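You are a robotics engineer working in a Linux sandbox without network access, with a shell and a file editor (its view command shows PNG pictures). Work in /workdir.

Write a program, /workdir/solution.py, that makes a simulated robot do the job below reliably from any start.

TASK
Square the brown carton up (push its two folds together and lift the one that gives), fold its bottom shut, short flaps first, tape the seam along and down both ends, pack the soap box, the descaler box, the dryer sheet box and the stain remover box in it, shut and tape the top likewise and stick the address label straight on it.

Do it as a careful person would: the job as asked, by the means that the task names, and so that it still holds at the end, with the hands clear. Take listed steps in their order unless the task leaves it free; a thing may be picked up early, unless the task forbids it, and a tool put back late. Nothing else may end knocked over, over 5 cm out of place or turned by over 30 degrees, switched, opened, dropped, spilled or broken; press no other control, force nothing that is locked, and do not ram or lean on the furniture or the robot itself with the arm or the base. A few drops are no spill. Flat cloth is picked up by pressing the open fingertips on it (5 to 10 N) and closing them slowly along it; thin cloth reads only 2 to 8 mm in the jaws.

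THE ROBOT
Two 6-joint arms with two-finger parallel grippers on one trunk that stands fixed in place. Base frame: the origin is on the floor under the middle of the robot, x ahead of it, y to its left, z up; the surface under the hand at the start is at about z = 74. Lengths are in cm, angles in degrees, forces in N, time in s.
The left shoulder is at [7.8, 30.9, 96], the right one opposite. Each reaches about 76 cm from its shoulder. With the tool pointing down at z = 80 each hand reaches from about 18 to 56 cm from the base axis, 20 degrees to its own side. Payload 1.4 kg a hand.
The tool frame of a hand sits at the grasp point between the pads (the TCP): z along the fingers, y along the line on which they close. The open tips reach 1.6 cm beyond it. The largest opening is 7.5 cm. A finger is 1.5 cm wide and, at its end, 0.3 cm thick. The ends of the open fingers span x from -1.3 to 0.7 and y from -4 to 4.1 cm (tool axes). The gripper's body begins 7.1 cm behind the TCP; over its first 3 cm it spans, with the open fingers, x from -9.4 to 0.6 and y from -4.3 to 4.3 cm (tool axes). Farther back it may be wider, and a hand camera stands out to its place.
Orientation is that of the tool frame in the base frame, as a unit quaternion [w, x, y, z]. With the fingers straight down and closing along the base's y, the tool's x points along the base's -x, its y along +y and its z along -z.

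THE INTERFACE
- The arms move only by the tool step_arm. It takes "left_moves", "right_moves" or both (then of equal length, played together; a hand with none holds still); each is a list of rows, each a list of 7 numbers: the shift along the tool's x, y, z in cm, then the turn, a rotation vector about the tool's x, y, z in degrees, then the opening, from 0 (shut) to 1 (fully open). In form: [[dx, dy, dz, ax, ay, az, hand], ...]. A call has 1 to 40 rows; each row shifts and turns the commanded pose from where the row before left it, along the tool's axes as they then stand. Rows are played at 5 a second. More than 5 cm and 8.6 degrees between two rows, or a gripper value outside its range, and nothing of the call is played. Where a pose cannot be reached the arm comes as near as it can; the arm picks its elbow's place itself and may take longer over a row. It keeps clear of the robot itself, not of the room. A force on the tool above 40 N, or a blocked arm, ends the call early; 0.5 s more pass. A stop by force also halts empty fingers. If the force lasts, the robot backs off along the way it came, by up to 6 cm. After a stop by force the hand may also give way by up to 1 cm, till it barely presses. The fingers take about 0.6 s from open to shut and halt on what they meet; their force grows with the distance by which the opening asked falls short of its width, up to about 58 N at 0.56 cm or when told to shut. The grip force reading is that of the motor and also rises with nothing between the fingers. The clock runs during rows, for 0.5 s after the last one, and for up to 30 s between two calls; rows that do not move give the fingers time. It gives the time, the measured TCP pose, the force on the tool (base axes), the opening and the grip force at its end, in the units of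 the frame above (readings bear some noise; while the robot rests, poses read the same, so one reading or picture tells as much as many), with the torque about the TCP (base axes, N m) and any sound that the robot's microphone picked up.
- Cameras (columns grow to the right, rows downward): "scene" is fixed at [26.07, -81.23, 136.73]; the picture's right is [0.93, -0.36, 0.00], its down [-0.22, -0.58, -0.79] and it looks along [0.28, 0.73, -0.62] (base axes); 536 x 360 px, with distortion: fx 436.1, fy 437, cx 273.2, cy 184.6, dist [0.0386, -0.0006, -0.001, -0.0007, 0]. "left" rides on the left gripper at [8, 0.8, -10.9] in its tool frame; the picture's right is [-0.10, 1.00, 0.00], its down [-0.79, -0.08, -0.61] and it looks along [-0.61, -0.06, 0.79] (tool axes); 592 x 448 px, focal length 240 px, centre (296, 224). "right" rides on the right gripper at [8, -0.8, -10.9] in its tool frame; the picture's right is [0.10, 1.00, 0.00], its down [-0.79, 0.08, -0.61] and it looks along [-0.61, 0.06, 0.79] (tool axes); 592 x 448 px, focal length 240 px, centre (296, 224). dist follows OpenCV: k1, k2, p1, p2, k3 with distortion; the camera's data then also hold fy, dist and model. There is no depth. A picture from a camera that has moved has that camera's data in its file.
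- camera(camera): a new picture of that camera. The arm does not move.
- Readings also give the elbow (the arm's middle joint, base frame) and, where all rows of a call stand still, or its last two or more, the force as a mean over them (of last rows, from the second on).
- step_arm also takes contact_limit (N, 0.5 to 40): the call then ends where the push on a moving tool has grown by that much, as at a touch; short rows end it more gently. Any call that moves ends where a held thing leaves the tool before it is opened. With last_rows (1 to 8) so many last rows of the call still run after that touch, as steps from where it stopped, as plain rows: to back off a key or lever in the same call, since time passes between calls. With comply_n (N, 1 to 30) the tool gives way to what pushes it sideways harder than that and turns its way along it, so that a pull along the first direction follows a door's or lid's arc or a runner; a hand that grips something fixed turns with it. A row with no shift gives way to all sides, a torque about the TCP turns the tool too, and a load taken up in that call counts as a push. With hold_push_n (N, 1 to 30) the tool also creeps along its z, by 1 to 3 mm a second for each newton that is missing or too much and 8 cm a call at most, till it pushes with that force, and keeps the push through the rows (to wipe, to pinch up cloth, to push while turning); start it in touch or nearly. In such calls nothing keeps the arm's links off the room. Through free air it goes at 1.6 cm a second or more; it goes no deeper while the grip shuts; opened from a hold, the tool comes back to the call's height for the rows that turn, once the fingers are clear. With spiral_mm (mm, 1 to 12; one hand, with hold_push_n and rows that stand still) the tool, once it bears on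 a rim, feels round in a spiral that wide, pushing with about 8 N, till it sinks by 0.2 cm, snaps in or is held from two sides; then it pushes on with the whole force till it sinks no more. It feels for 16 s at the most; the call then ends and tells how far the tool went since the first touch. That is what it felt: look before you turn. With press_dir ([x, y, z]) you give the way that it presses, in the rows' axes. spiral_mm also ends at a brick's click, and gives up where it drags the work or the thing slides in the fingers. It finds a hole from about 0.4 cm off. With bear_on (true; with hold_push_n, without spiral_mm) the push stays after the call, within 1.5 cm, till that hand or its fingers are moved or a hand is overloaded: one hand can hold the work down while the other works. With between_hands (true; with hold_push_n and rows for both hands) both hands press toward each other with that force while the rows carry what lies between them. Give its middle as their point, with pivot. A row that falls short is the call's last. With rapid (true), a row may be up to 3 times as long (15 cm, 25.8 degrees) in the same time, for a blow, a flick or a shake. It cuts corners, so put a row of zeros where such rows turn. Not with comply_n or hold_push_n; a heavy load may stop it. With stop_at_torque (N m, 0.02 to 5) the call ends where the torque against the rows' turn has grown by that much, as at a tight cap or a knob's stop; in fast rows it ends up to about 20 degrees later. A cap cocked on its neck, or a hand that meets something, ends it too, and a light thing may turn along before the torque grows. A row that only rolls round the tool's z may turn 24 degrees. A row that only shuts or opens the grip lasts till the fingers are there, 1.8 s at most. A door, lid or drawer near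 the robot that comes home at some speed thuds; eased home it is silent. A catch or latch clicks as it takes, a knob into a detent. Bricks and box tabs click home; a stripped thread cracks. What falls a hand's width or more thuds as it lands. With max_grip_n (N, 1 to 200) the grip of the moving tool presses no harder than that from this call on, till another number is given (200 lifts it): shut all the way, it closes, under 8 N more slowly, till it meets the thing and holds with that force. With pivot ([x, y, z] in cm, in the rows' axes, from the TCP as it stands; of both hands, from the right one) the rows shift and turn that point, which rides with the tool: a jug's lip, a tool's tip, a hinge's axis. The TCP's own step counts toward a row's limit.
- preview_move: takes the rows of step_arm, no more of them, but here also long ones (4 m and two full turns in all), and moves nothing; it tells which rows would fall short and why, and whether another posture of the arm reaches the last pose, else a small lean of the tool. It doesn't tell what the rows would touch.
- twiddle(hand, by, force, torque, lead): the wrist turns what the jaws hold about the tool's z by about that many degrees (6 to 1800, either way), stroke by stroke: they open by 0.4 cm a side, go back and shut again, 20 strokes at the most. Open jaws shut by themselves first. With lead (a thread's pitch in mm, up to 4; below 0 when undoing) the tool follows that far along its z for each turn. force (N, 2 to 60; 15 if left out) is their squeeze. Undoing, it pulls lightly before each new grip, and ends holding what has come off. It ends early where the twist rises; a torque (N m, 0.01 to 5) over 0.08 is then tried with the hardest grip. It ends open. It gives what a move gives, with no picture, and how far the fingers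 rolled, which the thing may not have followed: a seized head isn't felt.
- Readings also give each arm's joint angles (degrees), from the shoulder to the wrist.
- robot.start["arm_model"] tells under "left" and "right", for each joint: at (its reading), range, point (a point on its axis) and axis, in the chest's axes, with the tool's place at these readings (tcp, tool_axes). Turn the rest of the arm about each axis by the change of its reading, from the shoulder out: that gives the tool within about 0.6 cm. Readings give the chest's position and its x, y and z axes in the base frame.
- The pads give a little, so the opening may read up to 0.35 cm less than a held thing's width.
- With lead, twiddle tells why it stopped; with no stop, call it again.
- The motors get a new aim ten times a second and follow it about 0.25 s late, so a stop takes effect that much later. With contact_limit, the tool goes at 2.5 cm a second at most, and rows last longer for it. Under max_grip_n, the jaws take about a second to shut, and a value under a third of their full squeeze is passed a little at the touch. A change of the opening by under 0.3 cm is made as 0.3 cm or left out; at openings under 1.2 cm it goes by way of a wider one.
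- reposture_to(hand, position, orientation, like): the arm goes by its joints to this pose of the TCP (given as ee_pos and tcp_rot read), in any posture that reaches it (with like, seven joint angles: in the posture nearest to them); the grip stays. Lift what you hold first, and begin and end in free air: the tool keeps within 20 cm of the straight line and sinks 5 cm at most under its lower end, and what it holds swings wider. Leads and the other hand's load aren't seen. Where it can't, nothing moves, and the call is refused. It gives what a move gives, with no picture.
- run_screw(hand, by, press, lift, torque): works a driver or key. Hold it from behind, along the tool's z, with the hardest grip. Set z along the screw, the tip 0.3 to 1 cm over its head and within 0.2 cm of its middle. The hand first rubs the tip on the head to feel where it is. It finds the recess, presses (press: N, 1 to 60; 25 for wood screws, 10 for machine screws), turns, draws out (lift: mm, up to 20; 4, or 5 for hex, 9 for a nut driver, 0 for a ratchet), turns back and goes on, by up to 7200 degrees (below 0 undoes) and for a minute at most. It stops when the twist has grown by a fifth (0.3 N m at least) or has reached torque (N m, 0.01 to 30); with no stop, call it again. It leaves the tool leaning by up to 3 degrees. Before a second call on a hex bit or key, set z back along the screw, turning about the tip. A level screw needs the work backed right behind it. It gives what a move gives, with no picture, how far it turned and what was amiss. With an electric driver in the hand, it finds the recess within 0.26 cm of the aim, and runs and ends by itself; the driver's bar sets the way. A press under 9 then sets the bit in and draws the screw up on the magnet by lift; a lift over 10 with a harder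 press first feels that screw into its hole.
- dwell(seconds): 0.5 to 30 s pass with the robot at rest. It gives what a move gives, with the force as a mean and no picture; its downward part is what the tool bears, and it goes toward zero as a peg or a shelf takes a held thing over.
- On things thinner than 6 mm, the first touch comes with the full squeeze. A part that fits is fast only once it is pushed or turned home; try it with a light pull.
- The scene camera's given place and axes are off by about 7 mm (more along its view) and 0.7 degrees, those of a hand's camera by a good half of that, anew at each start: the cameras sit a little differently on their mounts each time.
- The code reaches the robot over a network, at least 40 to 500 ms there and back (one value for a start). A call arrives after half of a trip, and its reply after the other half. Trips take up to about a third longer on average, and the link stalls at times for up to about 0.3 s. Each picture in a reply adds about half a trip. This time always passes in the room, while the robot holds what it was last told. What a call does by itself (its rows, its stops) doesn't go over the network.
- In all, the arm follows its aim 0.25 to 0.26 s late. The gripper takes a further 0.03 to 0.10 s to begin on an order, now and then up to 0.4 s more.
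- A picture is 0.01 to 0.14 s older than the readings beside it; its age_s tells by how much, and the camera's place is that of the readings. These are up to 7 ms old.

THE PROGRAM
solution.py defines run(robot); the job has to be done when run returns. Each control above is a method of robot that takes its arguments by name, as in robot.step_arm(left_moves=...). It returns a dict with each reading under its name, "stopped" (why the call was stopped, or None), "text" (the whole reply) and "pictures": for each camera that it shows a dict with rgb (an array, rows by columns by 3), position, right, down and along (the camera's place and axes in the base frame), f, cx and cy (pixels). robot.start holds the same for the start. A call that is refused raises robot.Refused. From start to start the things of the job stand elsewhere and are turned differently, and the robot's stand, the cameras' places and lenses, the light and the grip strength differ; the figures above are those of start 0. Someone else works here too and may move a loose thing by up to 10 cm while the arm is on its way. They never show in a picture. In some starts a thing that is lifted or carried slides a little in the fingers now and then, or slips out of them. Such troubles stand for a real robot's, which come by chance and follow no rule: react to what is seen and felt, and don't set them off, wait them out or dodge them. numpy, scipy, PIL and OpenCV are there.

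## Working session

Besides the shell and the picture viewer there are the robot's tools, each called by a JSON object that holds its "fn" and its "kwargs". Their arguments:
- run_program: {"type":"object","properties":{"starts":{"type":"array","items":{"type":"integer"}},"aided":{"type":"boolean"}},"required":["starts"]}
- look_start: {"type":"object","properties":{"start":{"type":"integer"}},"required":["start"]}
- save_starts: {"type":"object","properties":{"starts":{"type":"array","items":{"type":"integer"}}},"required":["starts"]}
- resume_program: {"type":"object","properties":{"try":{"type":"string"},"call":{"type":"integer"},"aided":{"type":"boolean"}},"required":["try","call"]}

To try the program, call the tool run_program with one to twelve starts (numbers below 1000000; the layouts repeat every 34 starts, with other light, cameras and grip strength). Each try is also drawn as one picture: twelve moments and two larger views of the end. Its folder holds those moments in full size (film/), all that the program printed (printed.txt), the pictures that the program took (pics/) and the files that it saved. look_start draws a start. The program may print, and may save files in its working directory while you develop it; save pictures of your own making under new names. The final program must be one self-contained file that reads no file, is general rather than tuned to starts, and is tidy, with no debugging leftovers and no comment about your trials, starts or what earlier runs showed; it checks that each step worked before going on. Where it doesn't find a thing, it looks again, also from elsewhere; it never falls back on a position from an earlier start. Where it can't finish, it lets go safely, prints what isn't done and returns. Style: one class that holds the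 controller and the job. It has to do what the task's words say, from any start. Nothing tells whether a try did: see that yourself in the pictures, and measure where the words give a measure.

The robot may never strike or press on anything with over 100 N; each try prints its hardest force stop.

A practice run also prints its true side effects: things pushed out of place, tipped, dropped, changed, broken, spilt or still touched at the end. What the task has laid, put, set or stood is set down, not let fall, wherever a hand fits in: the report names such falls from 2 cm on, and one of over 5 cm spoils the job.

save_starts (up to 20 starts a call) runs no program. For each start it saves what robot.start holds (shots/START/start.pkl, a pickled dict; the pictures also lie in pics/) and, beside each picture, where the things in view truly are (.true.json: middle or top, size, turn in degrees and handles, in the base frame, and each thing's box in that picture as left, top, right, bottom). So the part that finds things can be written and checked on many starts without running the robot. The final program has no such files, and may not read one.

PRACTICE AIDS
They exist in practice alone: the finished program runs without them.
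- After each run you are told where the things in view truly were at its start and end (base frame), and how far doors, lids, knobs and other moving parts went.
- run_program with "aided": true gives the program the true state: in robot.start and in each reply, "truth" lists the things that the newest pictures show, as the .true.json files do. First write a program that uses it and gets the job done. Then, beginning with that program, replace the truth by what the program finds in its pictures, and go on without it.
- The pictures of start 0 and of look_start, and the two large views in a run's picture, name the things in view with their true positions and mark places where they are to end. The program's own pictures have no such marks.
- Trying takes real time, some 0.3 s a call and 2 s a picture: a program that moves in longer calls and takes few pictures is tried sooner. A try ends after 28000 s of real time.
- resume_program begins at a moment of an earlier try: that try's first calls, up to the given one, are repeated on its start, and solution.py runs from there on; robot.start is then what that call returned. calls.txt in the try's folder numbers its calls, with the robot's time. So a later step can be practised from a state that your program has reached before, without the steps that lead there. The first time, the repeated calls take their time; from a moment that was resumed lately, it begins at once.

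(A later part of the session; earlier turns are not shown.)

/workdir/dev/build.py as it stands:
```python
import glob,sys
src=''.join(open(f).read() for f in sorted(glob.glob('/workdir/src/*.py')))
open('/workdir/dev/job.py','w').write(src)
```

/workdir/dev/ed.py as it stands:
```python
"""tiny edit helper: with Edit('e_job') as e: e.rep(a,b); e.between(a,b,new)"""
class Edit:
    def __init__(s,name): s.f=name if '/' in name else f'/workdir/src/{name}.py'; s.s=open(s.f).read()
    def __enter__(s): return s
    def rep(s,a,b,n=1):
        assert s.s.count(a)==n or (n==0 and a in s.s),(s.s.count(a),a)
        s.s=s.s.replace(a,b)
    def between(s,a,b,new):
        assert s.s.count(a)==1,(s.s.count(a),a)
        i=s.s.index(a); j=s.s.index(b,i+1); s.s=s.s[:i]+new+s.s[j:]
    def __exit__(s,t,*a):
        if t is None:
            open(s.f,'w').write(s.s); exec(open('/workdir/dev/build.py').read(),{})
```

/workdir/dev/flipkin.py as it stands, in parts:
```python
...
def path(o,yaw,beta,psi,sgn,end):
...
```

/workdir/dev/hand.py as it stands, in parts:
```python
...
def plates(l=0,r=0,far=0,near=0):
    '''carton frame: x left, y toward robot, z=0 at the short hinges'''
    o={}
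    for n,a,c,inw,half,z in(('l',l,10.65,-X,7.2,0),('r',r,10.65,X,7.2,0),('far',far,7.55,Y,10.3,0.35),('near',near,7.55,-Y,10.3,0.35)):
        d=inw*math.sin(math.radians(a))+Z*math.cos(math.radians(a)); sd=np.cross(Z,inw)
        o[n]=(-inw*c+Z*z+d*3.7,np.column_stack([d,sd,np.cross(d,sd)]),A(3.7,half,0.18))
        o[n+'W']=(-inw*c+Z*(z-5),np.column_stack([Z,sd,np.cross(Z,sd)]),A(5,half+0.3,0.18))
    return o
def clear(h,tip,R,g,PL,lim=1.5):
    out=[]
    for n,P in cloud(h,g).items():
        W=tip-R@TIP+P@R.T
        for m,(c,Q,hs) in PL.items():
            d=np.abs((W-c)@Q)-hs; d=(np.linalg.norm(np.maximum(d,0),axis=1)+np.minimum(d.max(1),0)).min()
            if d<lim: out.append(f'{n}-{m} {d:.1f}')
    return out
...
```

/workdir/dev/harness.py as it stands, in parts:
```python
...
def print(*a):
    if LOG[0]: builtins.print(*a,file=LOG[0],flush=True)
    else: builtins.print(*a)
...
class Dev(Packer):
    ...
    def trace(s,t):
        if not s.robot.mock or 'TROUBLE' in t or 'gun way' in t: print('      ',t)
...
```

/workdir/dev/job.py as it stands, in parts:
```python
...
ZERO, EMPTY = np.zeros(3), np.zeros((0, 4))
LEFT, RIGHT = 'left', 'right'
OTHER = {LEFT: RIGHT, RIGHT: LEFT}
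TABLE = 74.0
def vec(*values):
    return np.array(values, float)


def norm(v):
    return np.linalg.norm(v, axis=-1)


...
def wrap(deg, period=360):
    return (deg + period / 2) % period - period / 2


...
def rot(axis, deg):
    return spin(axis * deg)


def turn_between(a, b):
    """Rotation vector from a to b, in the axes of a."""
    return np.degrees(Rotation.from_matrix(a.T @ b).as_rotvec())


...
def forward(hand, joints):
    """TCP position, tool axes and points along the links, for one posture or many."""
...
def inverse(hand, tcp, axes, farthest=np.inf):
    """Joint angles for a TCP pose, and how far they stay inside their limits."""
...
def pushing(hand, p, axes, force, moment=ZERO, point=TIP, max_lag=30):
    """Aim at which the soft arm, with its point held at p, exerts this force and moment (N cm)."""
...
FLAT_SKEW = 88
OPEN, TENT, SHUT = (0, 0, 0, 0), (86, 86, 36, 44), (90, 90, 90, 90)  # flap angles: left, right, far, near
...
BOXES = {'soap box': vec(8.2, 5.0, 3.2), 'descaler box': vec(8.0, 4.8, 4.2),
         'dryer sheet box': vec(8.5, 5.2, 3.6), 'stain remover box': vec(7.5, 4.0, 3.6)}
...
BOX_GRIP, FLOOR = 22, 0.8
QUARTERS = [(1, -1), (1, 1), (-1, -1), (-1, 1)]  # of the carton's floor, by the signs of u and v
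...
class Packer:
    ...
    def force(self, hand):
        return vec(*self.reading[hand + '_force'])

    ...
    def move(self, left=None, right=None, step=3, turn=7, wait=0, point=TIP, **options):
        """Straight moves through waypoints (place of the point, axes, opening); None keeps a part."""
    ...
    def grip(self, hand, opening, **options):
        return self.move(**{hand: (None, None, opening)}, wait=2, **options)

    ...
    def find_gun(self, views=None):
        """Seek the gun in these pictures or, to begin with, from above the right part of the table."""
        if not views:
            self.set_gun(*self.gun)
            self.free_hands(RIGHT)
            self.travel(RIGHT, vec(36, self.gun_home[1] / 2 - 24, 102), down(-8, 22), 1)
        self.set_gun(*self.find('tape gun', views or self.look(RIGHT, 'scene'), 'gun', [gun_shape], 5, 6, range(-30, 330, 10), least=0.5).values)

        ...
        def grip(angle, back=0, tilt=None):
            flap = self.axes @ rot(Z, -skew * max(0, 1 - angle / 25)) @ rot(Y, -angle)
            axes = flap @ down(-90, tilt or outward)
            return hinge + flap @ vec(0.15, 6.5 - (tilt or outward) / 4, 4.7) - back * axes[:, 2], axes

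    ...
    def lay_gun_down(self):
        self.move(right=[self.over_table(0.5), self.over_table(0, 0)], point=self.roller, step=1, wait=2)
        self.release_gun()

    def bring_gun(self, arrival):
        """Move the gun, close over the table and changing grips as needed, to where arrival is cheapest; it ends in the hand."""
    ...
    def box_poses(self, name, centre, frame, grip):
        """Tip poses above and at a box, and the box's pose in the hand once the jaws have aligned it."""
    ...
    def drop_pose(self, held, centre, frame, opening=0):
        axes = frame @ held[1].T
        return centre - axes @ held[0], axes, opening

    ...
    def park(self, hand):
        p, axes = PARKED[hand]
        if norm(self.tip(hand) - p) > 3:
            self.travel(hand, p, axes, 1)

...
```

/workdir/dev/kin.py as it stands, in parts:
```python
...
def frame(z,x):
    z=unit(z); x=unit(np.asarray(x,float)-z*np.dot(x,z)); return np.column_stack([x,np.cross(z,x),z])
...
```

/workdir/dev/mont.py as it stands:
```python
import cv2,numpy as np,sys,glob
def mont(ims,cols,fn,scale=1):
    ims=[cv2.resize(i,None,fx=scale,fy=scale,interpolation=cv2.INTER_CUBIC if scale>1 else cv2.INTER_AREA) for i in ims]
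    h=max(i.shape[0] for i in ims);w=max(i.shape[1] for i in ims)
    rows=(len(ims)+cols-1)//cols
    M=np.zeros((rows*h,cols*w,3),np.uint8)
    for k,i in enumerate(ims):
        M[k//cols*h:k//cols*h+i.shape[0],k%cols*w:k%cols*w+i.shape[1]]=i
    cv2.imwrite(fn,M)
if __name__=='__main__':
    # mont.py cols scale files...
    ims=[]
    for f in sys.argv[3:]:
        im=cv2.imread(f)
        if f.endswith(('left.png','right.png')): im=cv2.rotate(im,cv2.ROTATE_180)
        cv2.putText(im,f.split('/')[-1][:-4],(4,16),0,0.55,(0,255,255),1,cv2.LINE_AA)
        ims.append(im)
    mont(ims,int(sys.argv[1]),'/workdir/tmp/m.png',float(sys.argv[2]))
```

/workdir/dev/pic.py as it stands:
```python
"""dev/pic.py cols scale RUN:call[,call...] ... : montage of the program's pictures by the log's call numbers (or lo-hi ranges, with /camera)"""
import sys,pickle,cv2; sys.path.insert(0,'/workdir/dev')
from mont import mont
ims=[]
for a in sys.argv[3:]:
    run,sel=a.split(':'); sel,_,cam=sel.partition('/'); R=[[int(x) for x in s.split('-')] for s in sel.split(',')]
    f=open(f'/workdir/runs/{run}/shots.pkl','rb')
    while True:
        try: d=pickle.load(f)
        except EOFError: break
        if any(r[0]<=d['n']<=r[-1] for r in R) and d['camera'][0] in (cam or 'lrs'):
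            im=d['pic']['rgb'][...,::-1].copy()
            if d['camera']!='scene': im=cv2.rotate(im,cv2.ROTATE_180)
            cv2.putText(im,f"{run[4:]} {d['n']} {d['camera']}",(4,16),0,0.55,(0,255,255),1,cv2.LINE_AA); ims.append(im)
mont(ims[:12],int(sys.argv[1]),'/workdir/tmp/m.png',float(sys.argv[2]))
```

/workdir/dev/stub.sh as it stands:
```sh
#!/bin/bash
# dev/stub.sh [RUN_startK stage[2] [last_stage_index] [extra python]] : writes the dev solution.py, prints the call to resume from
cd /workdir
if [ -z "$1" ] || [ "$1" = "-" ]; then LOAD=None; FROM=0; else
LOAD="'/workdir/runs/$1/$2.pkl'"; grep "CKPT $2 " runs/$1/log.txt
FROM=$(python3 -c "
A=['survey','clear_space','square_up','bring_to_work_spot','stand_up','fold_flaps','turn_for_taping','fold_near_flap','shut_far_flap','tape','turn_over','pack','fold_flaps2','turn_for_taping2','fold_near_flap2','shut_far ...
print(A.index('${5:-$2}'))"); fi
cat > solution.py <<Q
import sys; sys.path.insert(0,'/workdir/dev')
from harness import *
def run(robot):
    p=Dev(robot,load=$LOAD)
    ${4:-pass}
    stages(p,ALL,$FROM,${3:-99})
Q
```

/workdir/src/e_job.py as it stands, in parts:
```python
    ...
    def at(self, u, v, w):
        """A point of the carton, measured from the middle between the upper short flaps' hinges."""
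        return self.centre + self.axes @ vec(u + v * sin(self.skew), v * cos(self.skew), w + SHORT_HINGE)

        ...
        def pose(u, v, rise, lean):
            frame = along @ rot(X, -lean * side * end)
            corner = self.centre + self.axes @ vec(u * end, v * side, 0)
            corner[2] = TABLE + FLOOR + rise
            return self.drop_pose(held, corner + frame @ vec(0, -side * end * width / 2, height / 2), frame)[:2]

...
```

```bash
cd /workdir; sed -n 148,359p src/d_vision.py; grep -n "#" src/a_base.py src/b_vision.py | cut -c1-220
```

```text
        for view in first + views:
            view.nudge = view.links @ self.errors.mean
        things = [block(centre, axes, half + 1.5) for centre, axes, half in self.obstacles.values()]
        xs, ys, bare = GRID[:, 0, 0], GRID[0, :, 1], self.bare_table(first + views)
        strange = ~bare & (np.max([sample(view.open * (1 - cover(view, things)), project(view, GRID)) for view in views], 0) > 0.9)
        middle = np.abs(ys + 15) < 42
        self.table_edge = xs[(bare[:, middle].mean(1) > 0.35).argmax()]
        back = min(xs[(xs > self.table_edge + 30) & (strange[:, middle].sum(1) > 18)], default=xs[-1])
        left = min(ys[(ys > 20) & (strange[(xs > self.table_edge + 3) & (xs < back - 4)].sum(0) > 2)], default=ys[-1])
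        self.obstacles['back'] = (vec(back + 20, 0, TABLE), np.eye(3), vec(20, 100, 27))
        self.obstacles['left'] = (vec(self.table_edge + 30, left + 20, TABLE), np.eye(3), vec(30, 20, 7))
        self.gun_home = self.gun
        self.choose_spot()

    def carton_shape(self, values):
        """Walls and flaps of the carton, from its place, heading, skew and the upper long flaps' angles."""
        x, y, yaw, skew, far, near = values
        across, plates = rot(Z, -skew) @ Y, []
        long, short = CREASES
        walls = [(X * long, across, short, SHORT_HINGE), (-X * long, -across, short, SHORT_HINGE),
                 (-across * short, X, long, HALF_HIGH), (across * short, -X, long, HALF_HIGH)]
        for (middle, along, half, hinge), upper, lower in zip(walls, (*self.upper[:2], far, near), self.lower):
            inward = vec(-along[1], along[0], 0)
            plates.append(block(middle - inward * CARD / 2, np.column_stack([along, inward, Z]), vec(half, CARD / 2, hinge)))
            for end, angle in ((1, upper), (-1, lower)):
                ray, inner = (inward * sin(a) + end * Z * cos(a) for a in (angle, angle + 90))
                plates.append(block(middle + end * Z * hinge + (ray * FLAP - inner * CARD) / 2,
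                                    np.column_stack([along, inner, ray]), vec(half - 0.25, CARD / 2, FLAP / 2)))
        centre, axes = self.carton_pose(x, y, yaw, skew)
        return [centre + plate @ axes.T for plate in plates]

    def carton_pose(self, x, y, yaw, skew):
        """Centre and axes of the carton, resting on the table the way it does."""
        if self.axes[2, 2] < 0.5:
            height = CARD + CREASES[1] * cos(skew)
        else:
            height = HALF_HIGH + (CARD if self.lower == SHUT else FLAP)
        return vec(x, y, TABLE + height), rot(Z, yaw - heading(self.axes[:, 0])) @ self.axes

    def take_carton_pose(self, x, y, yaw, skew):
        self.set_carton(*self.carton_pose(x, y, yaw, skew), skew)

    def fit_carton(self, views, radius, skews=(0,), flaps=None):
        yaw = heading(self.axes[:, 0])
        guesses = [vec(*self.centre[:2], yaw + turn, self.skew + skew, *angles)
                   for turn in ((0, -12, 12, -24, 24) if radius > 5 else (0,)) for skew in skews for angles in flaps or [self.upper[2:]]]
        loose = 12 if 10 < self.upper[2] < 80 or flaps else 3
        skew = 0.1 if self.skew == FLAT_SKEW else 2 if max(self.upper + self.lower) > 60 else 10
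        return locate(views, self.errors, 'carton', self.carton_shape, guesses, (4, 4, 10, skew, loose, loose), radius)

    def look_at_carton(self, hands=(LEFT, RIGHT), attempt=0):
        for hand in hands:
            self.go_and_look(hand, attempt)
        return self.look('scene', *hands)

    def see_carton(self, hands=(LEFT, RIGHT), skews=(0,), flaps=None, views=None):
        """Find the carton about where it is expected. Returns the views that show it."""
        for attempt in range(3):
            views = views if views and not attempt else self.look_at_carton(hands, attempt)
            for radius in (4, 12):
                fit = self.fit_carton(views, radius, (0, -12, 12, -24, 24) if attempt and max(self.upper + self.lower) < 60 else skews, flaps)
                if self.trust(fit, 0.6):
                    self.take_carton_pose(*fit.values[:4])
                    if flaps or 10 < self.upper[2] < 80:
                        self.set_carton(upper=SHUT if fit.values[4:].min() > 70 else (*TENT[:2], *fit.values[4:]))
                    return fit.views
        raise RuntimeError('the carton is not standing as it should')

    def see_how_it_lies(self):
        """Find the carton, which should stand but may lie; where one end is taped, the tape tells which end that is."""
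        centre, frame, skew, taped = self.centre, self.axes, self.skew, self.lower == SHUT
        for attempt in range(3):
            views, results = self.look_at_carton(attempt=attempt), []
            for turn, pitch, ends in product((0, 60, -60) if attempt else (0,), (0, -90), ((OPEN, SHUT), (SHUT, OPEN)) if taped else [(OPEN, OPEN)]):
                self.set_carton(centre, rot(Z, turn) @ frame @ rot(X, pitch), skew, *ends)
                fit = self.fit_carton(views, 12 if attempt else 8, (0, -12, 12) if attempt and not taped else (0,))
                self.take_carton_pose(*fit.values[:4])
                legs = self.tape_found(fit.views, 1 if self.upper == SHUT else -1)[0, 1:] if taped else (0.5, 0.5)
                results.append((fit.found + 0.15 * (sum(legs) + (not results)), fit, (self.centre, self.axes, self.skew, *ends)))
                self.trace(f'lies {pitch} {ends[0][0]} q{fit.found:.2f} {vec(*legs)}')
                if results[-1][0] > 1.05:
                    break
            score, fit, state = max(results, key=lambda result: result[0])
            self.set_carton(*state)
            if score > 0.75 and self.trust(fit, 0.6):
                return
            self.set_carton(centre, frame, skew, OPEN, SHUT if taped else OPEN)
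        raise RuntimeError('the carton is not standing as it should')

    def tape_found(self, views, end=1):
        """Shares of the seam and of the left and right leg, at this end of the carton, that show tape and that show none."""
        strips = [(Z * end, [vec(u, 0, end * (HALF_HIGH + 0.3)) for u in np.linspace(-9.5, 9.5, 14)])]
        strips += [(X * side, [vec(side * (HALF_LONG + 0.2), 0, end * (HALF_HIGH - w)) for w in (0.6, 1.2, 1.8, 2.4, 3)]) for side in (1, -1)]
        shares = []
        for normal, strip in strips:
            points = self.centre + (vec(*strip)[:, None] + vec(-0.8, 0.8, -5, 5)[:, None] * Y) @ self.axes.T
            taped, seen = np.zeros((2, len(strip)), bool)
            for view in views:
                sight = view.position - points.mean((0, 1))
                facing = sight @ self.axes @ normal / norm(sight)
                if facing > 0.15:
                    colour, light, free = (sample(np.float32(plane), project(view, points)) for plane in (view.saturation, view.light, view.open))
                    card, card_light, free = np.median(colour[:, 2:]), np.median(light[:, 2:]), free.min(1) > 0.9
                    deeper = colour[:, :2].min(1) > max(0.5, card + 0.1)
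                    shining = (colour[:, :2].max(1) < card - 0.05) & (light[:, :2].min(1) > card_light + 0.15)
                    taped |= free & (deeper | shining)
                    seen |= free & (facing > 0.3)
            shares.append((taped.mean(), (seen & ~taped).mean()))
        return vec(*shares).T

    def see_tape(self):
        """Whether tape shows all along the upper seam and on the left end, where it ends."""
        views = []
        for attempt in range(3):
            self.go_and_look(RIGHT, attempt)
            self.go_and_look(LEFT, attempt, height=self.at(0, 0, 13)[2], distance=19, tilt=38)
            views += self.see_carton(flaps=[SHUT[2:], TENT[2:]], views=self.look('scene', LEFT, RIGHT))
            taped, bare = self.tape_found(views)[:, :2]
            self.trace(f'tape {taped} bare {bare}')
            if taped.min() > 0.7 or (attempt and bare.max() > 0.35):
                break
        return bare.max() < 0.35 and self.upper == SHUT

    def glance(self, *cameras):
        """Update the carton's pose from where the cameras happen to be. False if they do not show it."""
        fit = self.fit_carton(self.look(*cameras, 'scene'), 4)
        if not self.trust(fit, 0.6):
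            return False
        self.take_carton_pose(*fit.values[:4])
        return True

    def see_seam(self):
        """Whether both long flaps lie flat under the left hand: no card shows where they would stand."""
        fit = self.fit_carton(self.look(LEFT, 'scene'), 3, flaps=[(90, 90), (45, 75), (75, 46)])
        if fit.found < 0.55:
            return False
        self.take_carton_pose(*fit.values[:4])
        view, standing = fit.views[0], False
        beside = view.open * (1 - cv2.dilate(cover(view, self.carton_shape((*fit.values[:4], 90, 90))), np.ones((9, 9))))
        for side in (-1, 1):
            pixels = project(view, vec(*[self.at(u, side * (HALF_SHORT - r * sin(a)), LID + r * cos(a))
                                         for a in (46, 54) for u in range(-4, 11) for r in range(1, 7)]))
            card = sample(np.float32(share(view, 'carton')), pixels)[sample(beside, pixels) > 0.9]
            standing |= card.sum() > 0.75 * len(card) + 1
        self.set_carton(upper=TENT if standing else SHUT)
        return not standing

    def see_roller(self):
        """How far the roller is to the near side of where it is believed to be, by the tape on it; 0 if none shows."""
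        fit = self.fit_carton(self.look(LEFT, 'scene'), 3)
        if fit.found < 0.55:
            return 0
        self.take_carton_pose(*fit.values[:4])
        view, across, offsets = fit.views[0], np.arange(-7, 7, 0.1), np.arange(-3, 3, 0.1)
        tape = share(view, 'carton')
        telling = np.float32(tape - (1 - tape) * ramp(view.light - view.level, -0.7, 0.3))
        points = self.tip(RIGHT, self.roller) + np.linspace(0, 3, 9)[:, None, None] * Z + across[:, None] * self.axes[:, 1]
        profile, away = np.percentile(sample(telling, project(view, points)), 70, axis=0), np.abs(across - offsets[:, None]) - TAPE_WIDTH / 2
        on, beside = ((part * profile).sum(1) / part.sum(1) for part in (away < 0, (away > 0) & (away < 0.8)))
        best = (2 * on - beside - 0.02 * np.abs(offsets)).argmax()
        self.trace(f'roller seen {offsets[best]:.1f} on {on[best]:.2f} beside {beside[best]:.2f}')
        return offsets[best] * (on[best] > 0.5)

    def see_inside(self, name):
        """The share of each quarter of the carton's floor that this box covers, as seen from above."""
        view, shares = self.look(RIGHT)[0], []
        for end, side in QUARTERS:
            pixels = project(view, vec(*[self.at(end * u, side * v, -5.5) for u in np.arange(0.5, 10) for v in np.arange(0.5, 7)]))
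            shares.append(sample(np.float32(share(view, name)), pixels).sum() / max(20, sample(view.open, pixels).sum()))
        self.trace(f'inside {name} {np.round(vec(*shares) * 100)}')
        return shares

    def see_label_on_lid(self):
        """Whether the lid shows white where the label belongs."""
        views = self.see_carton()
        points = vec(*[self.at(u, LABEL_SIDE + v, LID) for u in range(-5, 6) for v in range(-3, 4)])
        white, seen = np.sum([[sample(np.float32(plane), project(view, points)).sum() for plane in (share(view, 'label') * view.open, view.open)]
                              for view in views], 0)
        self.trace(f'label white {white:.0f} of {seen:.0f}')
        return white > 0.3 * seen

    def see_again(self, hand, colour, shape, values, least):
        """Place and heading of a thing that the hand is about to take, or None if it is not there."""
        views = self.look(hand, 'scene')
        for radius, turns in ((3, (0,)), (12, range(-45, 46, 15))):
            fit = locate(views, self.errors, colour, shape, [vec(*values) + turn * Z for turn in turns], (3, 3, 15), radius)
            as_expected = norm(fit.values[:2] - values[:2]) < 1.5
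            if fit.doubt[:2].max() < 1 and self.trust(fit, least - 0.07 * as_expected):
                return fit.values
        return None

    def see_gun(self):
        values = self.see_again(RIGHT, 'gun', gun_shape, self.gun, 0.5)
        if values is None:
            self.find_gun()
        else:
            self.set_gun(*values)

    def see_box(self, hand, name):
        centre, axes, _ = self.obstacles[name]
        values = self.see_again(hand, name, lying(self.sizes[name]), (*centre[:2], heading(axes[:, 0])), 0.38)
        if values is None:
            self.find_box(name)
        else:
            self.set_box(name, values, values[2])

    def see_label(self):
        values = self.see_again(LEFT, 'label', label_shape, (*self.label[0][:2], self.label[1]), 0.45)
        if values is None:
            self.find_label()
        else:
            self.set_label(*values)
src/a_base.py:72:# The arms. Joints: yaw, shoulder, elbow, wrist pitch, wrist swing, roll.
src/a_base.py:77:STIFFNESS = vec(80, 80, 80, 10, 10, 10) * 100  # N cm per radian
src/a_base.py:78:MOST_LAG = (32, 15)  # turn and shift behind its aim at which an arm is not yet taken for blocked
src/a_base.py:85:# What is learnt from pictures and touches: the offsets of the joints and of the cameras' mounts.
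src/b_vision.py:3:# Colours as (hue, its spread, least saturation) of the logarithms of red and of blue over green.
src/b_vision.py:7:COMPANIONS = {'label': 'feeder', 'gun': 'tape'}  # the colour that goes with a thing's own
src/b_vision.py:10:CLEAR = 0.7  # share of its outline from which a fit is good enough to learn from
src/b_vision.py:70:        if colour in BOXES:  # they have white bands and lettering
src/b_vision.py:181:    if colour in BOXES:  # the white on another box can give much the same outline
```

```bash
cd /workdir; export OMP_NUM_THREADS=1 OPENBLAS_NUM_THREADS=1; grep -n "put_in" runs/102_start415/log.txt | grep -v "travel\|take_box" | cut -c1-200 | head -20; python dev/pk.py 102_start415; cat dev/pk.py
```

```text
413:#319 put_in:2072/fetch:2033/pack:2098 R[ 42.7 -13.3  77.9] e2.3 F6 g4.98 C[ 40.7 -20.4  79.2] y90 uz-0 w90 sk1  
414:#320 let_go:1956/put_in:2074/fetch:2033/pack:2098 R[ 42.9 -13.3  78. ] e2.5 F6 g5.88 C[ 40.7 -20.4  79.2] y90 uz-0 w90 sk1  
415:#321 put_in:2076/fetch:2033/pack:2098 R[ 39.3 -15.6  95.3] e0.2 F2 g5.88 C[ 40.6 -20.4  79.2] y90 uz0 w90 sk1  
444:#353 put_in:2072/fetch:2033/pack:2098 R[ 37.3 -14.   77.5] e1.4 F5 g4.70 C[ 40.2 -20.5  79.2] y89 uz-0 w90 sk1  
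445:#354 let_go:1956/put_in:2074/fetch:2033/pack:2098 R[ 37.4 -14.1  77.4] e1.3 F2 g5.68 C[ 39.8 -20.5  79.2] y89 uz-0 w90 sk1  
446:#355 put_in:2076/fetch:2033/pack:2098 R[ 39.4 -15.9  94.7] e0.2 F3 g5.71 C[ 39.5 -20.5  79.2] y89 uz0 w90 sk1  
474:#386 put_in:2072/fetch:2033/pack:2098 R[ 41.3 -28.4  77.6] e1.3 F9 g5.04 C[ 39.5 -20.5  79.2] y89 uz-0 w90 sk1  
475:#387 let_go:1956/put_in:2074/fetch:2033/pack:2098 R[ 41.7 -28.4  77.8] e1.6 F8 g6.02 C[ 39.5 -20.5  79.2] y89 uz-0 w90 sk1  
476:#388 put_in:2076/fetch:2033/pack:2098 R[ 37.8 -26.8  95.1] e0.5 F3 g6.05 C[ 39.5 -20.5  79.2] y89 uz-0 w90 sk1  
504:#419 put_in:2072/fetch:2033/pack:2098 R[ 36.3 -28.2  76.6] e0.8 F2 g3.92 C[ 39.5 -20.5  79.2] y89 uz-0 w90 sk1  
505:#420 let_go:1956/put_in:2074/fetch:2033/pack:2098 R[ 36.3 -28.2  76.6] e0.8 F3 g4.93 C[ 39.5 -20.5  79.2] y89 uz-0 w90 sk1  
506:#421 put_in:2076/fetch:2033/pack:2098 R[ 38.  -26.8  93.8] e0.6 F2 g4.93 C[ 39.5 -20.5  79.2] y89 uz-0 w90 sk1  
     == clear_space
     saw soap box moved [-0.2 -0.1 0.3] err [-0.8 -0.6 -0.8] q0.93
#18 grip/take_box/move_box/fetch/clear_space: L[35. 3.6 75.8] e0.3 F1 g4.98 
     moved soap l [34.5 4.1] -> [29. 22.] 235 c0.6
     saw stain remover box moved [ 0.1 -0.1 -0.7] err [-0.8 -0.7 -0.8] q0.93
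#30 grip/take_box/move_box/fetch/clear_space: L[ 54.7 -12.2 77. ] e0.6 F1 g4.23 
     moved stai l [ 53.9 -13.6] -> [56. 28.] 171 c1.3
     == pack
     saw soap box moved [-0.1 -0.4 -0.7] err [-0.4 -0.4 -0.7] q0.87
#302 grip/take_box/move_box/fetch/pack L[29.1 22.1 75.6] e0.1 F1 g4.98 
     moved soap l [29. 22.] -> [35. 0.] 77 c0.0
     saw soap box moved [-0.1 -0. 0.9] err [-0.7 -0.5 -0.1] q0.42
#316 grip/take_box/put_in/fetch/pack R[32.9 1.2 75.3] e0.3 F1 g4.98 
     inside soap box [26. 0. 0. 0.]
     saw descaler box moved [0.1 0.6 7.5] err [-0.4 -0.5 -0.4] q0.79
#336 grip/take_box/move_box/fetch/pack L[23.2 4.4 76.2] e0.2 F1 g4.70 
     moved desc l [23.3 4.1] -> [29. 0.] 126 c0.0
     saw descaler box moved [-0.2 0.2 0.6] err [-0.4 -0.1 0.6] q0.88
#350 grip/take_box/put_in/fetch/pack R[26.6 1.3 75.9] e0.2 F1 g4.70 
     inside descaler box [ 0. 35. 0. 0.]
     saw dryer sheet box moved [ 0.6 0.2 -0.1] err [-0.3 -0.5 -0.3] q0.94
#370 grip/take_box/move_box/fetch/pack L[41.5 18. 75.6] e0.2 F1 g5.04 
     moved drye l [40.6 17.7] -> [29. 0.] 126 c0.0
     saw dryer sheet box moved [0.3 0.1 0.5] err [-0.4 -0.4 -0.5] q0.51
#383 grip/take_box/put_in/fetch/pack R[27.4 1.5 75.7] e0.3 F1 g5.04 
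     inside dryer sheet box [ 0. 0. 28. 0.]
     saw stain remover box moved [ 0.2 -0.8 -6.3] err [-0.2 -0.5 -0.3] q0.84
#403 grip/take_box/move_box/fetch/pack L[56.8 27.1 75.7] e0.2 F2 g3.89 
     moved stai l [56. 28.] -> [29. 0.] 126 c0.0
     saw stain remover box moved [-0.1 0.4 0. ] err [-0.4 -0.3 0. ] q0.91
#416 grip/take_box/put_in/fetch/pack R[30.7 -1. 75.6] e0.4 F1 g3.92 
     inside stain remover box [ 0. 0. 0. 41.]
"""condensed box handling log"""
import sys,re
on=False
for l in open(f'/workdir/runs/{sys.argv[1]}/log.txt'):
    l=re.sub(r' +',' ',l.strip())
    if l.startswith('=='): on=l[3:] in('pack','clear_space')
    if not on: continue
    if l.startswith('#'):
        n=l.split()[0]
        if re.search(r'^#\d+ grip:\d+/take_box',l) or 'stopped' in l: print(re.sub(r':\d+','',l.split(' C[')[0])[:110],'STOP '+l.split('stopped in')[-1][:50] if 'stopped' in l else '')
    elif not l.startswith(('saw carton','CKPT')): print('    ',l[:120])
```

```bash
cd /workdir; export OMP_NUM_THREADS=1 OPENBLAS_NUM_THREADS=1; python - <<'E'
import re,glob
for f in sorted(glob.glob('runs/102_*/log.txt')):
    out=[];g=None
    for l in open(f):
        m=re.match(r'#(\d+) (\S+) R\[\s*([-\d.]+)\s+([-\d.]+)\s+([-\d.]+)\s*\] e([\d.]+) F(\d+)',l)
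        if not m: continue
        if m[2].startswith('grip') and 'take_box' in m[2] and 'put_in' in m[2]: g=float(m[5])
        if m[2].startswith('let_go') and 'put_in' in m[2]: out.append(f'#{m[1]} dz{float(m[5])-g:.1f} e{m[6]} F{m[7]}')
    print(f[9:17],' | '.join(out))
E
python dev/pic.py 2 1 102_start415:322-326; ls runs/102_start415/film
```

```text
start408 #296 dz0.8 e0.7 F2 | #330 dz2.0 e1.9 F5 | #365 dz1.8 e1.1 F2 | #399 dz1.1 e0.8 F2
start412 #287 dz2.2 e2.3 F5 | #320 dz1.3 e1.4 F1 | #354 dz2.5 e1.9 F5 | #389 dz1.1 e0.8 F3
start415 #320 dz2.7 e2.5 F6 | #354 dz1.5 e1.3 F2 | #387 dz2.1 e1.6 F8 | #420 dz1.0 e0.8 F3
start417 #310 dz1.9 e1.8 F1 | #344 dz2.8 e3.9 F5 | #380 dz1.9 e2.0 F3 | #414 dz1.3 e1.2 F2
start420 #305 dz1.3 e1.1 F1 | #338 dz1.8 e2.0 F7 | #371 dz2.3 e1.7 F9 | #404 dz0.8 e0.6 F3
start424 #286 dz2.3 e2.2 F6 | #320 dz0.7 e0.6 F3 | #356 dz2.0 e1.4 F1 | #391 dz1.1 e0.8 F2
start425 
start428 #307 dz0.8 e0.5 F1 | #360 dz1.7 e1.8 F7 | #393 dz2.4 e1.9 F3 | #426 dz1.0 e0.9 F3
start438 #279 dz2.1 e1.7 F4 | #313 dz0.8 e0.8 F2 | #348 dz2.1 e1.3 F7 | #382 dz0.6 e0.6 F3
start439 #285 dz2.5 e2.3 F7 | #339 dz1.1 e1.2 F5 | #372 dz1.3 e0.3 F2 | #406 dz3.3 e2.8 F15
start440 #289 dz2.1 e2.2 F4 | #323 dz0.9 e1.0 F2 | #367 dz1.7 e1.5 F8 | #401 dz0.7 e0.7 F3
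start441 #282 dz1.8 e1.7 F5 | #315 dz3.4 e3.6 F18 | #349 dz1.8 e1.4 F10 | #383 dz1.2 e0.9 F4
00_0s.png
01_82s.png
02_150s.png
03_315s.png
04_442s.png
05_569s.png
06_694s.png
07_830s.png
08_930s.png
09_983s.png
10_1085s.png
11_1164s.png
```

```bash
cd /workdir; export OMP_NUM_THREADS=1 OPENBLAS_NUM_THREADS=1; python - <<'E'
import sys; sys.path.insert(0,'/workdir/dev')
from ed import Edit
with Edit('c_control') as e:
    e.rep("""        self.obstacles = {}
        self.skew = FLAT_SKEW
        self.heard = ''
""","""        self.obstacles = {}  # blocks as (middle, axes, half sizes)
        self.heard = ''
        self.casts, self.vague = {}, {}  # the cameras' colour casts; whether a thing was found only roughly
        self.on_table = self.table_edge = None
        self.spot = self.taping_spot = self.lying_spot = self.folding_spot = None
        self.centre = self.axes = None  # the carton's pose
        self.skew, self.upper, self.lower = FLAT_SKEW, OPEN, OPEN
        self.gun = self.gun_home = self.held_gun = self.roller = None
        self.gun_moved, self.gun_misses = False, []  # failed grasps, as (grip, pose)
        self.drag, self.whole = ZERO, False  # what the tape holds the roller back by; whether the strip is in one piece
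""")
    e.rep("""        self.gun_misses = []  # failed grasps of the gun, as (grip, pose)
        self.filled = dict.fromkeys(QUARTERS, 0)
        self.casts, self.vague = {}, {}
        self.gun_moved = False
""","""        self.source = None  # where the held box was taken from
        self.filled = dict.fromkeys(QUARTERS, 0)
        self.label = self.label_tool = None
""")
with Edit('e_job') as e:
    e.rep("""                          lambda p: [(p, frame @ left_tool, 0)], ('carton', 'arm'))""","""                            lambda p: [(p, frame @ left_tool, 0)], ('carton', 'arm'))""")
    e.rep("""                            lambda tilt: [(*grip(self.upper[0], 5, tilt), 0.6)]""","""                              lambda tilt: [(*grip(self.upper[0], 5, tilt), 0.6)]""")
    e.rep("""                                  for back in (10, 8, 6) for aside""","""                                    for back in (10, 8, 6) for aside""")
    e.rep("""                                  for yaw in (132, 140, 148, 156) for tilt in (60, 66)],
                           lambda axes""","""                                    for yaw in (132, 140, 148, 156) for tilt in (60, 66)],
                             lambda axes""")
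    e.rep("""            self.move(left=(None, None), wait=110)
""","""            self.move(left=(None, None), wait=110)  # held over for a while, the crease springs back less
""")
    e.rep("""        self.bring_gun(arrival)
        self.lay_gun_down()
        for hand in OTHER:
            self.park(hand)
""","""        for attempt in range(3):
            self.bring_gun(arrival)
            self.lay_gun_down()
            self.find_gun()
            if norm((self.gun - self.gun_home)[:2]) < 3 and abs(wrap(self.gun[2] - self.gun_home[2])) < 15:
                break
        else:
            raise RuntimeError('the tape gun is not in its place')
        for hand in OTHER:
            self.park(hand)
""")
    e.rep("""            except RuntimeError as trouble:
                print(f'Stopped""","""            except Exception as trouble:
                print(f'Stopped""")
E
python -m pyflakes dev/job.py 2>/dev/null | head; python -m pycodestyle --max-line-length=170 dev/job.py 2>/dev/null | head; awk '{ if (length($0)>150) n++ } END {print n}' dev/job.py; cat dev/hand.py | head -60; grep CKPT runs/102_start441/log.txt | tr '\n' ';'; sed -n 60,164p src/a_base.py | grep -n "BALLS\|RADII" 
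```

```text
5
import sys; sys.path.insert(0,'/workdir/dev')
from fast import *
def seg(a,b,n): return np.linspace(a,b,n)
def cloud(h,g=0):
    s=SIDE[h]; P={}; w=g*3.75
    f=[]
    for k in(-1,1):
        for x0,x1,z,t in((0.6,-1.2,0.5,0.5),(0.6,-2.3,-1.5,1.0),(0.6,-4,-4,1.8),(0.6,-9,-6.3,2.6)):
            f+=[seg((x0,k*min(4.3,w+t),z),(x1,k*min(4.3,w+t),z),6)]
    P['finger']=np.vstack(f)
    P['body']=np.array([(x,y,z) for x in np.linspace(-9.4,0.6,11) for y in np.linspace(-4.3,4.3,9) for z in(-7.1,-8.6,-10.1)])
    P['motor']=np.array([(-4.4+3*math.cos(a),3*math.sin(a),z) for a in np.arange(0,6.2,0.5) for z in np.arange(-11,-20,-1.5)])
    P['stick']=np.array([(x,0.8*s+dy,-11.6+dz) for x in np.arange(-1,8,0.7) for dy in(-.6,.6) for dz in(-.6,.6)])
    P['cam']=np.array([A(8.6,0.8*s,-11.7)+rot(Y,-37.6)@A(i,j,k)*1.3 for i in(-1,0,1) for j in(-1,0,1) for k in(-1,0,1)])
    return P
def plates(l=0,r=0,far=0,near=0):
    '''carton frame: x left, y toward robot, z=0 at the short hinges'''
    o={}
    for n,a,c,inw,half,z in(('l',l,10.65,-X,7.2,0),('r',r,10.65,X,7.2,0),('far',far,7.55,Y,10.3,0.35),('near',near,7.55,-Y,10.3,0.35)):
        d=inw*math.sin(math.radians(a))+Z*math.cos(math.radians(a)); sd=np.cross(Z,inw)
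        o[n]=(-inw*c+Z*z+d*3.7,np.column_stack([d,sd,np.cross(d,sd)]),A(3.7,half,0.18))
        o[n+'W']=(-inw*c+Z*(z-5),np.column_stack([Z,sd,np.cross(Z,sd)]),A(5,half+0.3,0.18))
    return o
def clear(h,tip,R,g,PL,lim=1.5):
    out=[]
    for n,P in cloud(h,g).items():
        W=tip-R@TIP+P@R.T
        for m,(c,Q,hs) in PL.items():
            d=np.abs((W-c)@Q)-hs; d=(np.linalg.norm(np.maximum(d,0),axis=1)+np.minimum(d.max(1),0)).min()
            if d<lim: out.append(f'{n}-{m} {d:.1f}')
    return out
def hands(a,b):
    from scipy.spatial import cKDTree
    W=[t-R@TIP+np.vstack(list(cloud(h,g).values()))@R.T for h,(t,R,g) in(('left',a),('right',b))]
    return cKDTree(W[0]).query(W[1])[0].min()
CKPT survey call 0;CKPT clear_space call 10;CKPT square_up call 24;CKPT bring_to_work_spot call 43;CKPT stand_up call 56;CKPT fold_flaps call 70;CKPT turn_for_taping call 130;CKPT fold_near_flap call 135;CKPT shut_far_flap call 147;CKPT tape call 157;CKPT turn_over call 230;CKPT pack call 257;CKPT fold_flaps2 call 391;CKPT turn_for_taping2 call 442;CKPT fold_near_flap2 call 447;CKPT shut_far_flap2 call 457;CKPT tape2 call 467;CKPT label_carton call 530;CKPT nothing call 555;CKPT return_gun call 555;CKPT end call 578;21:FINGER_BALLS = vec((-0.3, 0.2, 0.7, 1), (-0.9, 0.5, -1.5, 1.5), (-1.8, 0.9, -4, 2.3))
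22:HAND_BALLS = vec((-2, 2.2, -8.3, 2.7), (-2, -2.2, -8.3, 2.7), (-7, 2.2, -8.3, 2.7), (-7, -2.2, -8.3, 2.7),
25:LINK_RADII = vec(4, 3.2, 4, 3.3, 3.3, 3.5, 4.5, 4, 4)
```

```bash
cd /workdir; export OMP_NUM_THREADS=1 OPENBLAS_NUM_THREADS=1; cat > tmp/pi1.py <<'E'
import sys; sys.path.insert(0,'/workdir/dev')
import hand as H, job as J, numpy as np
from job import vec,rot,X,Y,Z,down,BOXES,FLOOR,TABLE
p=J.Packer.__new__(J.Packer); p.sizes=dict(BOXES)
centre=vec(41,-20,TABLE+5.4); axes=rot(Z,90)
def go(name,end,side,u,edge,lean,along_=-2.3,tilt=-23):
    (_, _),held=p.box_poses(name,vec(30,0,TABLE+BOXES[name][2]/2),np.eye(3),(along_,tilt,0,0,0))
    _,width,height=BOXES[name]
    along=axes@rot(Z,90+90*end); frame=along@rot(X,-lean*side*end)
    corner=centre+axes@vec(u*end,edge*side,0); corner[2]=TABLE+FLOOR
    tip,R,_=p.drop_pose(held,corner+frame@vec(0,-side*end*width/2,height/2),frame)
    o=centre+Z*4.7
    q=J.inverse('right',tip-R@J.TIP,R)[0]
    tcp,ax,links=J.forward('right',q)
    links=(links-o)@axes
    PL=H.plates(); out=[]
    for i,(c,r) in enumerate(zip(links,J.LINK_RADII)):
        for m,(cc,Q,hs) in PL.items():
            d=np.abs((c-cc)@Q)-hs; d=np.linalg.norm(np.maximum(d,0))-r
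            if d<1.5: out.append(f'link{i}-{m} {d:.1f}')
    return H.clear('right',(tip-o)@axes,axes.T@R,width/7.5,PL,2.0),out,np.round(q)
for name in('soap box','descaler box'):
  for end in(1,-1):
    for side,opts in((-1,((1.4,20),(1.4,14),(1.4,26),(0.6,20))),(1,((0.2,2),(0.2,-5),(0.2,9),(1,2)))):
        for edge,lean in opts: print(name[:4],end,side,edge,lean,*go(name,end,side,5.1,edge,lean))
E
python tmp/pi1.py; sed -n 60,112p src/a_base.py
```

```text
soap 1 -1 1.4 20 ['finger-farW 1.4', 'body-farW 1.7', 'stick-l 0.9', 'cam-l 0.1'] ['link0-near 0.9'] [ 11.  31. 126.  -2. -19. 101.]
soap 1 -1 1.4 14 ['finger-far 1.3', 'finger-farW 0.7', 'body-far 1.3', 'body-farW 0.8', 'stick-l 0.9', 'cam-l 0.2'] ['link1-far -0.2'] [ 11.  34. 119.   9. -20. 101.]
soap 1 -1 1.4 26 ['body-near 1.6', 'body-nearW 1.9', 'motor-near 0.2', 'stick-l 0.9', 'cam-l 0.1', 'cam-near 0.8'] ['link0-near -1.0'] [ 12.  30. 133. -12. -17. 101.]
soap 1 -1 0.6 20 ['body-near 1.9', 'motor-near 1.3', 'stick-l 0.9', 'cam-l 0.1'] ['link0-near 0.3'] [ 11.  30. 128.  -3. -19. 101.]
soap 1 1 0.2 2 ['finger-near 0.7', 'finger-nearW 0.6', 'body-near 0.7', 'body-nearW 0.6', 'stick-l 0.9', 'cam-l 0.4'] ['link1-far 1.1'] [ 11.  33. 119.  25. -23. 102.]
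soap 1 1 0.2 -5 ['finger-near 1.1', 'finger-nearW -0.2', 'body-near 0.1', 'body-nearW -0.2', 'motor-near 0.3', 'motor-nearW 1.4', 'stick-l 0.9', 'stick-near 1.8', 'cam-l 0.2', 'cam-near 1.1'] ['link0-near 0.0'] [ 12.  30. 127.  13. -21. 103.]
soap 1 1 0.2 9 ['finger-near 1.8', 'finger-nearW 1.3', 'body-near 1.8', 'body-nearW 1.4', 'stick-l 0.9', 'cam-l 0.4'] ['link1-far -1.0'] [ 11.  38. 111.  36. -24. 101.]
soap 1 1 1 2 ['finger-near 0.2', 'finger-nearW -0.2', 'body-near -0.1', 'body-nearW -0.2', 'motor-near 1.3', 'stick-l 0.9', 'cam-l 0.4'] [] [ 11.  32. 121.  24. -23. 102.]
soap -1 -1 1.4 20 ['finger-farW 1.4', 'body-farW 1.7', 'motor-near 2.0', 'stick-r 0.9', 'cam-r 0.3'] ['link1-far 1.3'] [ 22.  36. 116.  19.  29. -66.]
soap -1 -1 1.4 14 ['finger-far 1.3', 'finger-farW 0.7', 'body-far 1.3', 'body-farW 0.8', 'stick-r 0.9', 'cam-r 0.4'] ['link1-far -0.5'] [ 21.  39. 109.  28.  26. -67.]
soap -1 -1 1.4 26 ['body-near 1.6', 'body-nearW 1.9', 'motor-near 0.2', 'stick-r 0.9', 'cam-r 0.1'] ['link0-near -0.1'] [ 23.  34. 122.  10.  31. -65.]
soap -1 -1 0.6 20 ['body-near 1.9', 'motor-near 1.2', 'stick-r 0.9', 'cam-r 0.3'] ['link0-near 1.2'] [ 23.  35. 118.  18.  29. -66.]
soap -1 1 0.2 2 ['finger-near 0.7', 'finger-nearW 0.6', 'body-near 0.7', 'body-nearW 0.6', 'stick-r 0.9', 'cam-r 0.4'] ['link1-far 1.5'] [ 22.  39. 108.  43.  20. -66.]
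soap -1 1 0.2 -5 ['finger-near 1.1', 'finger-nearW -0.2', 'body-near 0.1', 'body-nearW -0.2', 'motor-near 0.2', 'motor-nearW 1.4', 'stick-r 0.9', 'cam-r 0.3'] ['link0-near 0.7'] [ 24.  36. 116.  33.  23. -64.]
soap -1 1 0.2 9 ['finger-near 1.8', 'finger-nearW 1.3', 'body-near 1.8', 'body-nearW 1.4', 'stick-r 0.9', 'cam-r 0.4'] ['link1-far -0.5'] [ 21.  44. 100.  53.  18. -68.]
soap -1 1 1 2 ['finger-near 0.2', 'finger-nearW -0.2', 'body-near -0.1', 'body-nearW -0.2', 'motor-near 1.3', 'stick-r 0.9', 'cam-r 0.4'] [] [ 23.  38. 110.  42.  20. -66.]
desc 1 -1 1.4 20 ['finger-farW 1.8', 'body-farW 1.9', 'motor-near 1.9', 'stick-l 0.9', 'cam-l 0.3'] ['link0-near 1.0'] [ 11.  30. 127.  -1. -19. 101.]
desc 1 -1 1.4 14 ['finger-far 1.5', 'finger-farW 0.9', 'body-far 1.4', 'body-farW 1.1', 'stick-l 0.9', 'cam-l 0.4'] ['link1-far 0.3'] [ 11.  33. 120.   9. -20. 101.]
desc 1 -1 1.4 26 ['body-near 1.2', 'body-nearW 1.8', 'motor-near 0.0', 'stick-l 0.9', 'stick-near 1.8', 'cam-l 0.1', 'cam-near 0.8'] ['link0-near -0.8'] [ 12.  28. 133. -12. -17. 101.]
desc 1 -1 0.6 20 ['body-near 1.6', 'motor-near 1.1', 'stick-l 0.9', 'cam-l 0.3'] ['link0-near 0.5'] [ 12.  29. 129.  -2. -19. 101.]
desc 1 1 0.2 2 ['finger-near 0.8', 'finger-nearW 0.7', 'body-near 0.8', 'body-nearW 0.7', 'stick-l 0.9', 'cam-l 0.4'] ['link1-far 1.0'] [ 11.  33. 119.  26. -23. 102.]
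desc 1 1 0.2 -5 ['finger-near 0.4', 'finger-nearW -0.2', 'body-near 0.0', 'body-nearW -0.2', 'motor-near 0.3', 'motor-nearW 2.0', 'stick-l 0.9', 'stick-near 1.9', 'cam-l 0.4', 'cam-near 1.2'] ['link0-near 0.5'] [ 12.  29. 127.  14. -21. 103.]
desc 1 1 0.2 9 ['finger-near 1.9', 'finger-nearW 1.5', 'body-near 1.9', 'body-nearW 1.6', 'stick-l 1.0', 'cam-l 0.4'] ['link1-far -1.2'] [ 10.  37. 110.  37. -24. 101.]
desc 1 1 1 2 ['finger-near 0.0', 'finger-nearW -0.1', 'body-near 0.0', 'body-nearW -0.1', 'motor-near 1.5', 'stick-l 0.9', 'cam-l 0.4'] [] [ 11.  31. 121.  25. -23. 102.]
desc -1 -1 1.4 20 ['finger-farW 1.8', 'body-farW 1.9', 'motor-near 1.8', 'stick-r 0.9', 'cam-r 0.4'] [] [ 22.  35. 116.  20.  29. -66.]
desc -1 -1 1.4 14 ['finger-far 1.5', 'finger-farW 0.9', 'body-far 1.4', 'body-farW 1.1', 'stick-r 0.9', 'cam-r 0.4'] ['link1-far -0.2'] [ 21.  38. 109.  29.  26. -67.]
desc -1 -1 1.4 26 ['body-near 1.2', 'body-nearW 1.8', 'motor-near -0.1', 'stick-r 0.9', 'cam-r 0.3'] ['link0-near 0.0'] [ 24.  32. 123.  10.  31. -65.]
desc -1 -1 0.6 20 ['body-near 1.6', 'motor-near 1.2', 'stick-r 0.9', 'cam-r 0.4'] ['link0-near 1.3'] [ 23.  34. 118.  19.  29. -65.]
desc -1 1 0.2 2 ['finger-near 0.8', 'finger-nearW 0.7', 'body-near 0.8', 'body-nearW 0.7', 'stick-r 0.9', 'cam-r 0.4'] ['link1-far 1.3'] [ 22.  39. 108.  45.  20. -66.]
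desc -1 1 0.2 -5 ['finger-near 0.4', 'finger-nearW -0.2', 'body-near 0.0', 'body-nearW -0.2', 'motor-near 0.3', 'motor-nearW 1.9', 'stick-r 0.9', 'cam-r 0.4'] ['link0-near 1.2'] [ 24.  35. 116.  35.  23. -64.]
desc -1 1 0.2 9 ['finger-near 1.9', 'finger-nearW 1.5', 'body-near 1.9', 'body-nearW 1.6', 'stick-r 0.9', 'cam-r 0.4'] ['link1-far -0.7'] [ 21.  43.  99.  54.  18. -68.]
desc -1 1 1 2 ['finger-near 0.0', 'finger-nearW -0.1', 'body-near 0.0', 'body-nearW -0.1', 'motor-near 1.4', 'stick-r 0.9', 'cam-r 0.4'] [] [ 23.  38. 110.  44.  20. -66.]


def placed(pose, points):
    """Points of a thing that rests on the table at this (x, y, heading)."""
    return vec(*pose[:2], TABLE) + points @ rot(Z, pose[2]).T


def down(yaw=0, tilt=0, roll=0):
    """Tool pointing down, tilted towards the heading yaw; without roll the camera is behind."""
    return rot(Z, yaw) @ rot(Y, 180 - tilt) @ rot(Z, roll)


# The arms. Joints: yaw, shoulder, elbow, wrist pitch, wrist swing, roll.
MOUNT = {LEFT: vec(6, 30, 96), RIGHT: vec(6, -30, 96)}
UPPER_ARM, FOREARM, ELBOW_OFFSET, WRIST, STRETCH = 26.4, 24.5, 6.0, 7.4, 51.3
FLANGE = vec(4.4, 0, 16.62)
LOWEST, HIGHEST = vec(-148, -88, 25, -88, -88, -118), vec(148, 118, 175, 88, 88, 118)
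STIFFNESS = vec(80, 80, 80, 10, 10, 10) * 100  # N cm per radian
MOST_LAG = (32, 15)  # turn and shift behind its aim at which an arm is not yet taken for blocked
TIP = vec(-0.3, 0, 1.6)
FINGER_BALLS = vec((-0.3, 0.2, 0.7, 1), (-0.9, 0.5, -1.5, 1.5), (-1.8, 0.9, -4, 2.3))
HAND_BALLS = vec((-2, 2.2, -8.3, 2.7), (-2, -2.2, -8.3, 2.7), (-7, 2.2, -8.3, 2.7), (-7, -2.2, -8.3, 2.7),
                 (-4.4, 0, -12.5, 3.5), (-4.4, 0, -16.6, 4), (1, 0, -11.6, 1.6), (4.5, 0, -11.6, 1.6),
                 (8.6, 0, -11.7, 2.4))
LINK_RADII = vec(4, 3.2, 4, 3.3, 3.3, 3.5, 4.5, 4, 4)
# What is learnt from pictures and touches: the offsets of the joints and of the cameras' mounts.
OFFSETS = {LEFT: slice(0, 6), RIGHT: slice(6, 12)}
MOUNTS = {'scene': slice(12, 18), LEFT: slice(18, 24), RIGHT: slice(24, 30)}
ERRORS = vec(*(1.2, 2, 2.5, 2.5, 2.5, 1.5) * 2, *(0.5,) * 5, 0.9, *(0.3, 0.3, 0.3, 0.2, 0.2, 0.4) * 2)
TRUNK = [(vec(0, 0, 88.3), np.eye(3), vec(15.3, 40, 1.2))] + [(p - 3 * Z, np.eye(3), vec(5, 5, 4.5)) for p in MOUNT.values()]


def forward(hand, joints):
    """TCP position, tool axes and points along the links, for one posture or many."""
    q = np.moveaxis(np.asarray(joints, float), -1, 0)
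    s, c = sin(q), cos(q)
    outward = np.stack([c[0], s[0], 0 * s[0]], -1)

    def ray(angle):
        return sin(angle)[..., None] * outward + cos(angle)[..., None] * Z

    forearm, pitch = ray(q[1] + q[2]), q[1] + q[2] + q[3]
    shoulder = MOUNT[hand] + 2 * outward
    elbow = shoulder + UPPER_ARM * ray(q[1])
    wrist = elbow + FOREARM * forearm + ELBOW_OFFSET * ray(q[1] + q[2] - 90)
    ahead, under, side = ray(pitch), ray(pitch + 90), np.stack([-s[0], c[0], 0 * s[0]], -1)
    swung = c[4, ..., None] * side + s[4, ..., None] * ahead
    axes = np.stack([c[5, ..., None] * under + s[5, ..., None] * swung, c[5, ..., None] * swung - s[5, ..., None] * under,
                     c[4, ..., None] * ahead - s[4, ..., None] * side], -1)
    links = ([wrist + 3.7 * ahead, wrist + WRIST * ahead - 5.3 * under] + [wrist - d * forearm for d in (0, 7, 14, 21)]
             + [shoulder + t * (elbow - shoulder) for t in (1, 0.7, 0.4)])
    return wrist + WRIST * ahead + axes @ FLANGE, axes, np.stack(links, -2)
```

```bash
cd /workdir; export OMP_NUM_THREADS=1 OPENBLAS_NUM_THREADS=1; python - <<'E'
import sys; sys.path.insert(0,'/workdir/dev')
from ed import Edit
with Edit('e_job') as e:
    e.rep("""        def pose(u, v, rise, lean):
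            frame = along @ rot(X, -lean * side * end)
""","""        def pose(u, v, rise, lean, pitch=0):
            frame = along @ rot(Y, pitch) @ rot(X, -lean * side * end)
""")
    e.rep("""step=1.2, turn=5, wait=1)
        inside = len""","""step=1.2, turn=5, wait=1)
            for pitch, more, dv in ((0, 0, 0), (7, 0, 0), (0, -5, 0), (0, 5, 0), (0, 0, -0.8), (0, 0, 0)):
                goal = pose(5.1, edge + dv, 0, lean + more, pitch)
                self.move(right=[pose(5.1, edge + dv, 2, lean + more, pitch), pushing(RIGHT, *goal, -3 * Z)], step=1, turn=4, wait=2)
                self.trace(f'DOWN {end} {side} p{pitch} l{more} v{dv} err {(self.tip(RIGHT) - goal[0]) @ self.axes} rot {(goal[1] @ turn_between(goal[1], self.pose(RIGHT)[1])) @ self.axes} F {self.force(RIGHT) @ self.axes} M {vec(*self.reading["right_moment"]) @ self.axes * 100} cam {(self.tip(RIGHT, vec(8.6, 0, -11.7)) - self.at(0, 0, 0)) @ self.axes}')
        inside = len""")
E
dev/stub.sh 102_start441 pack 12
```

```text
CKPT pack call 257
```

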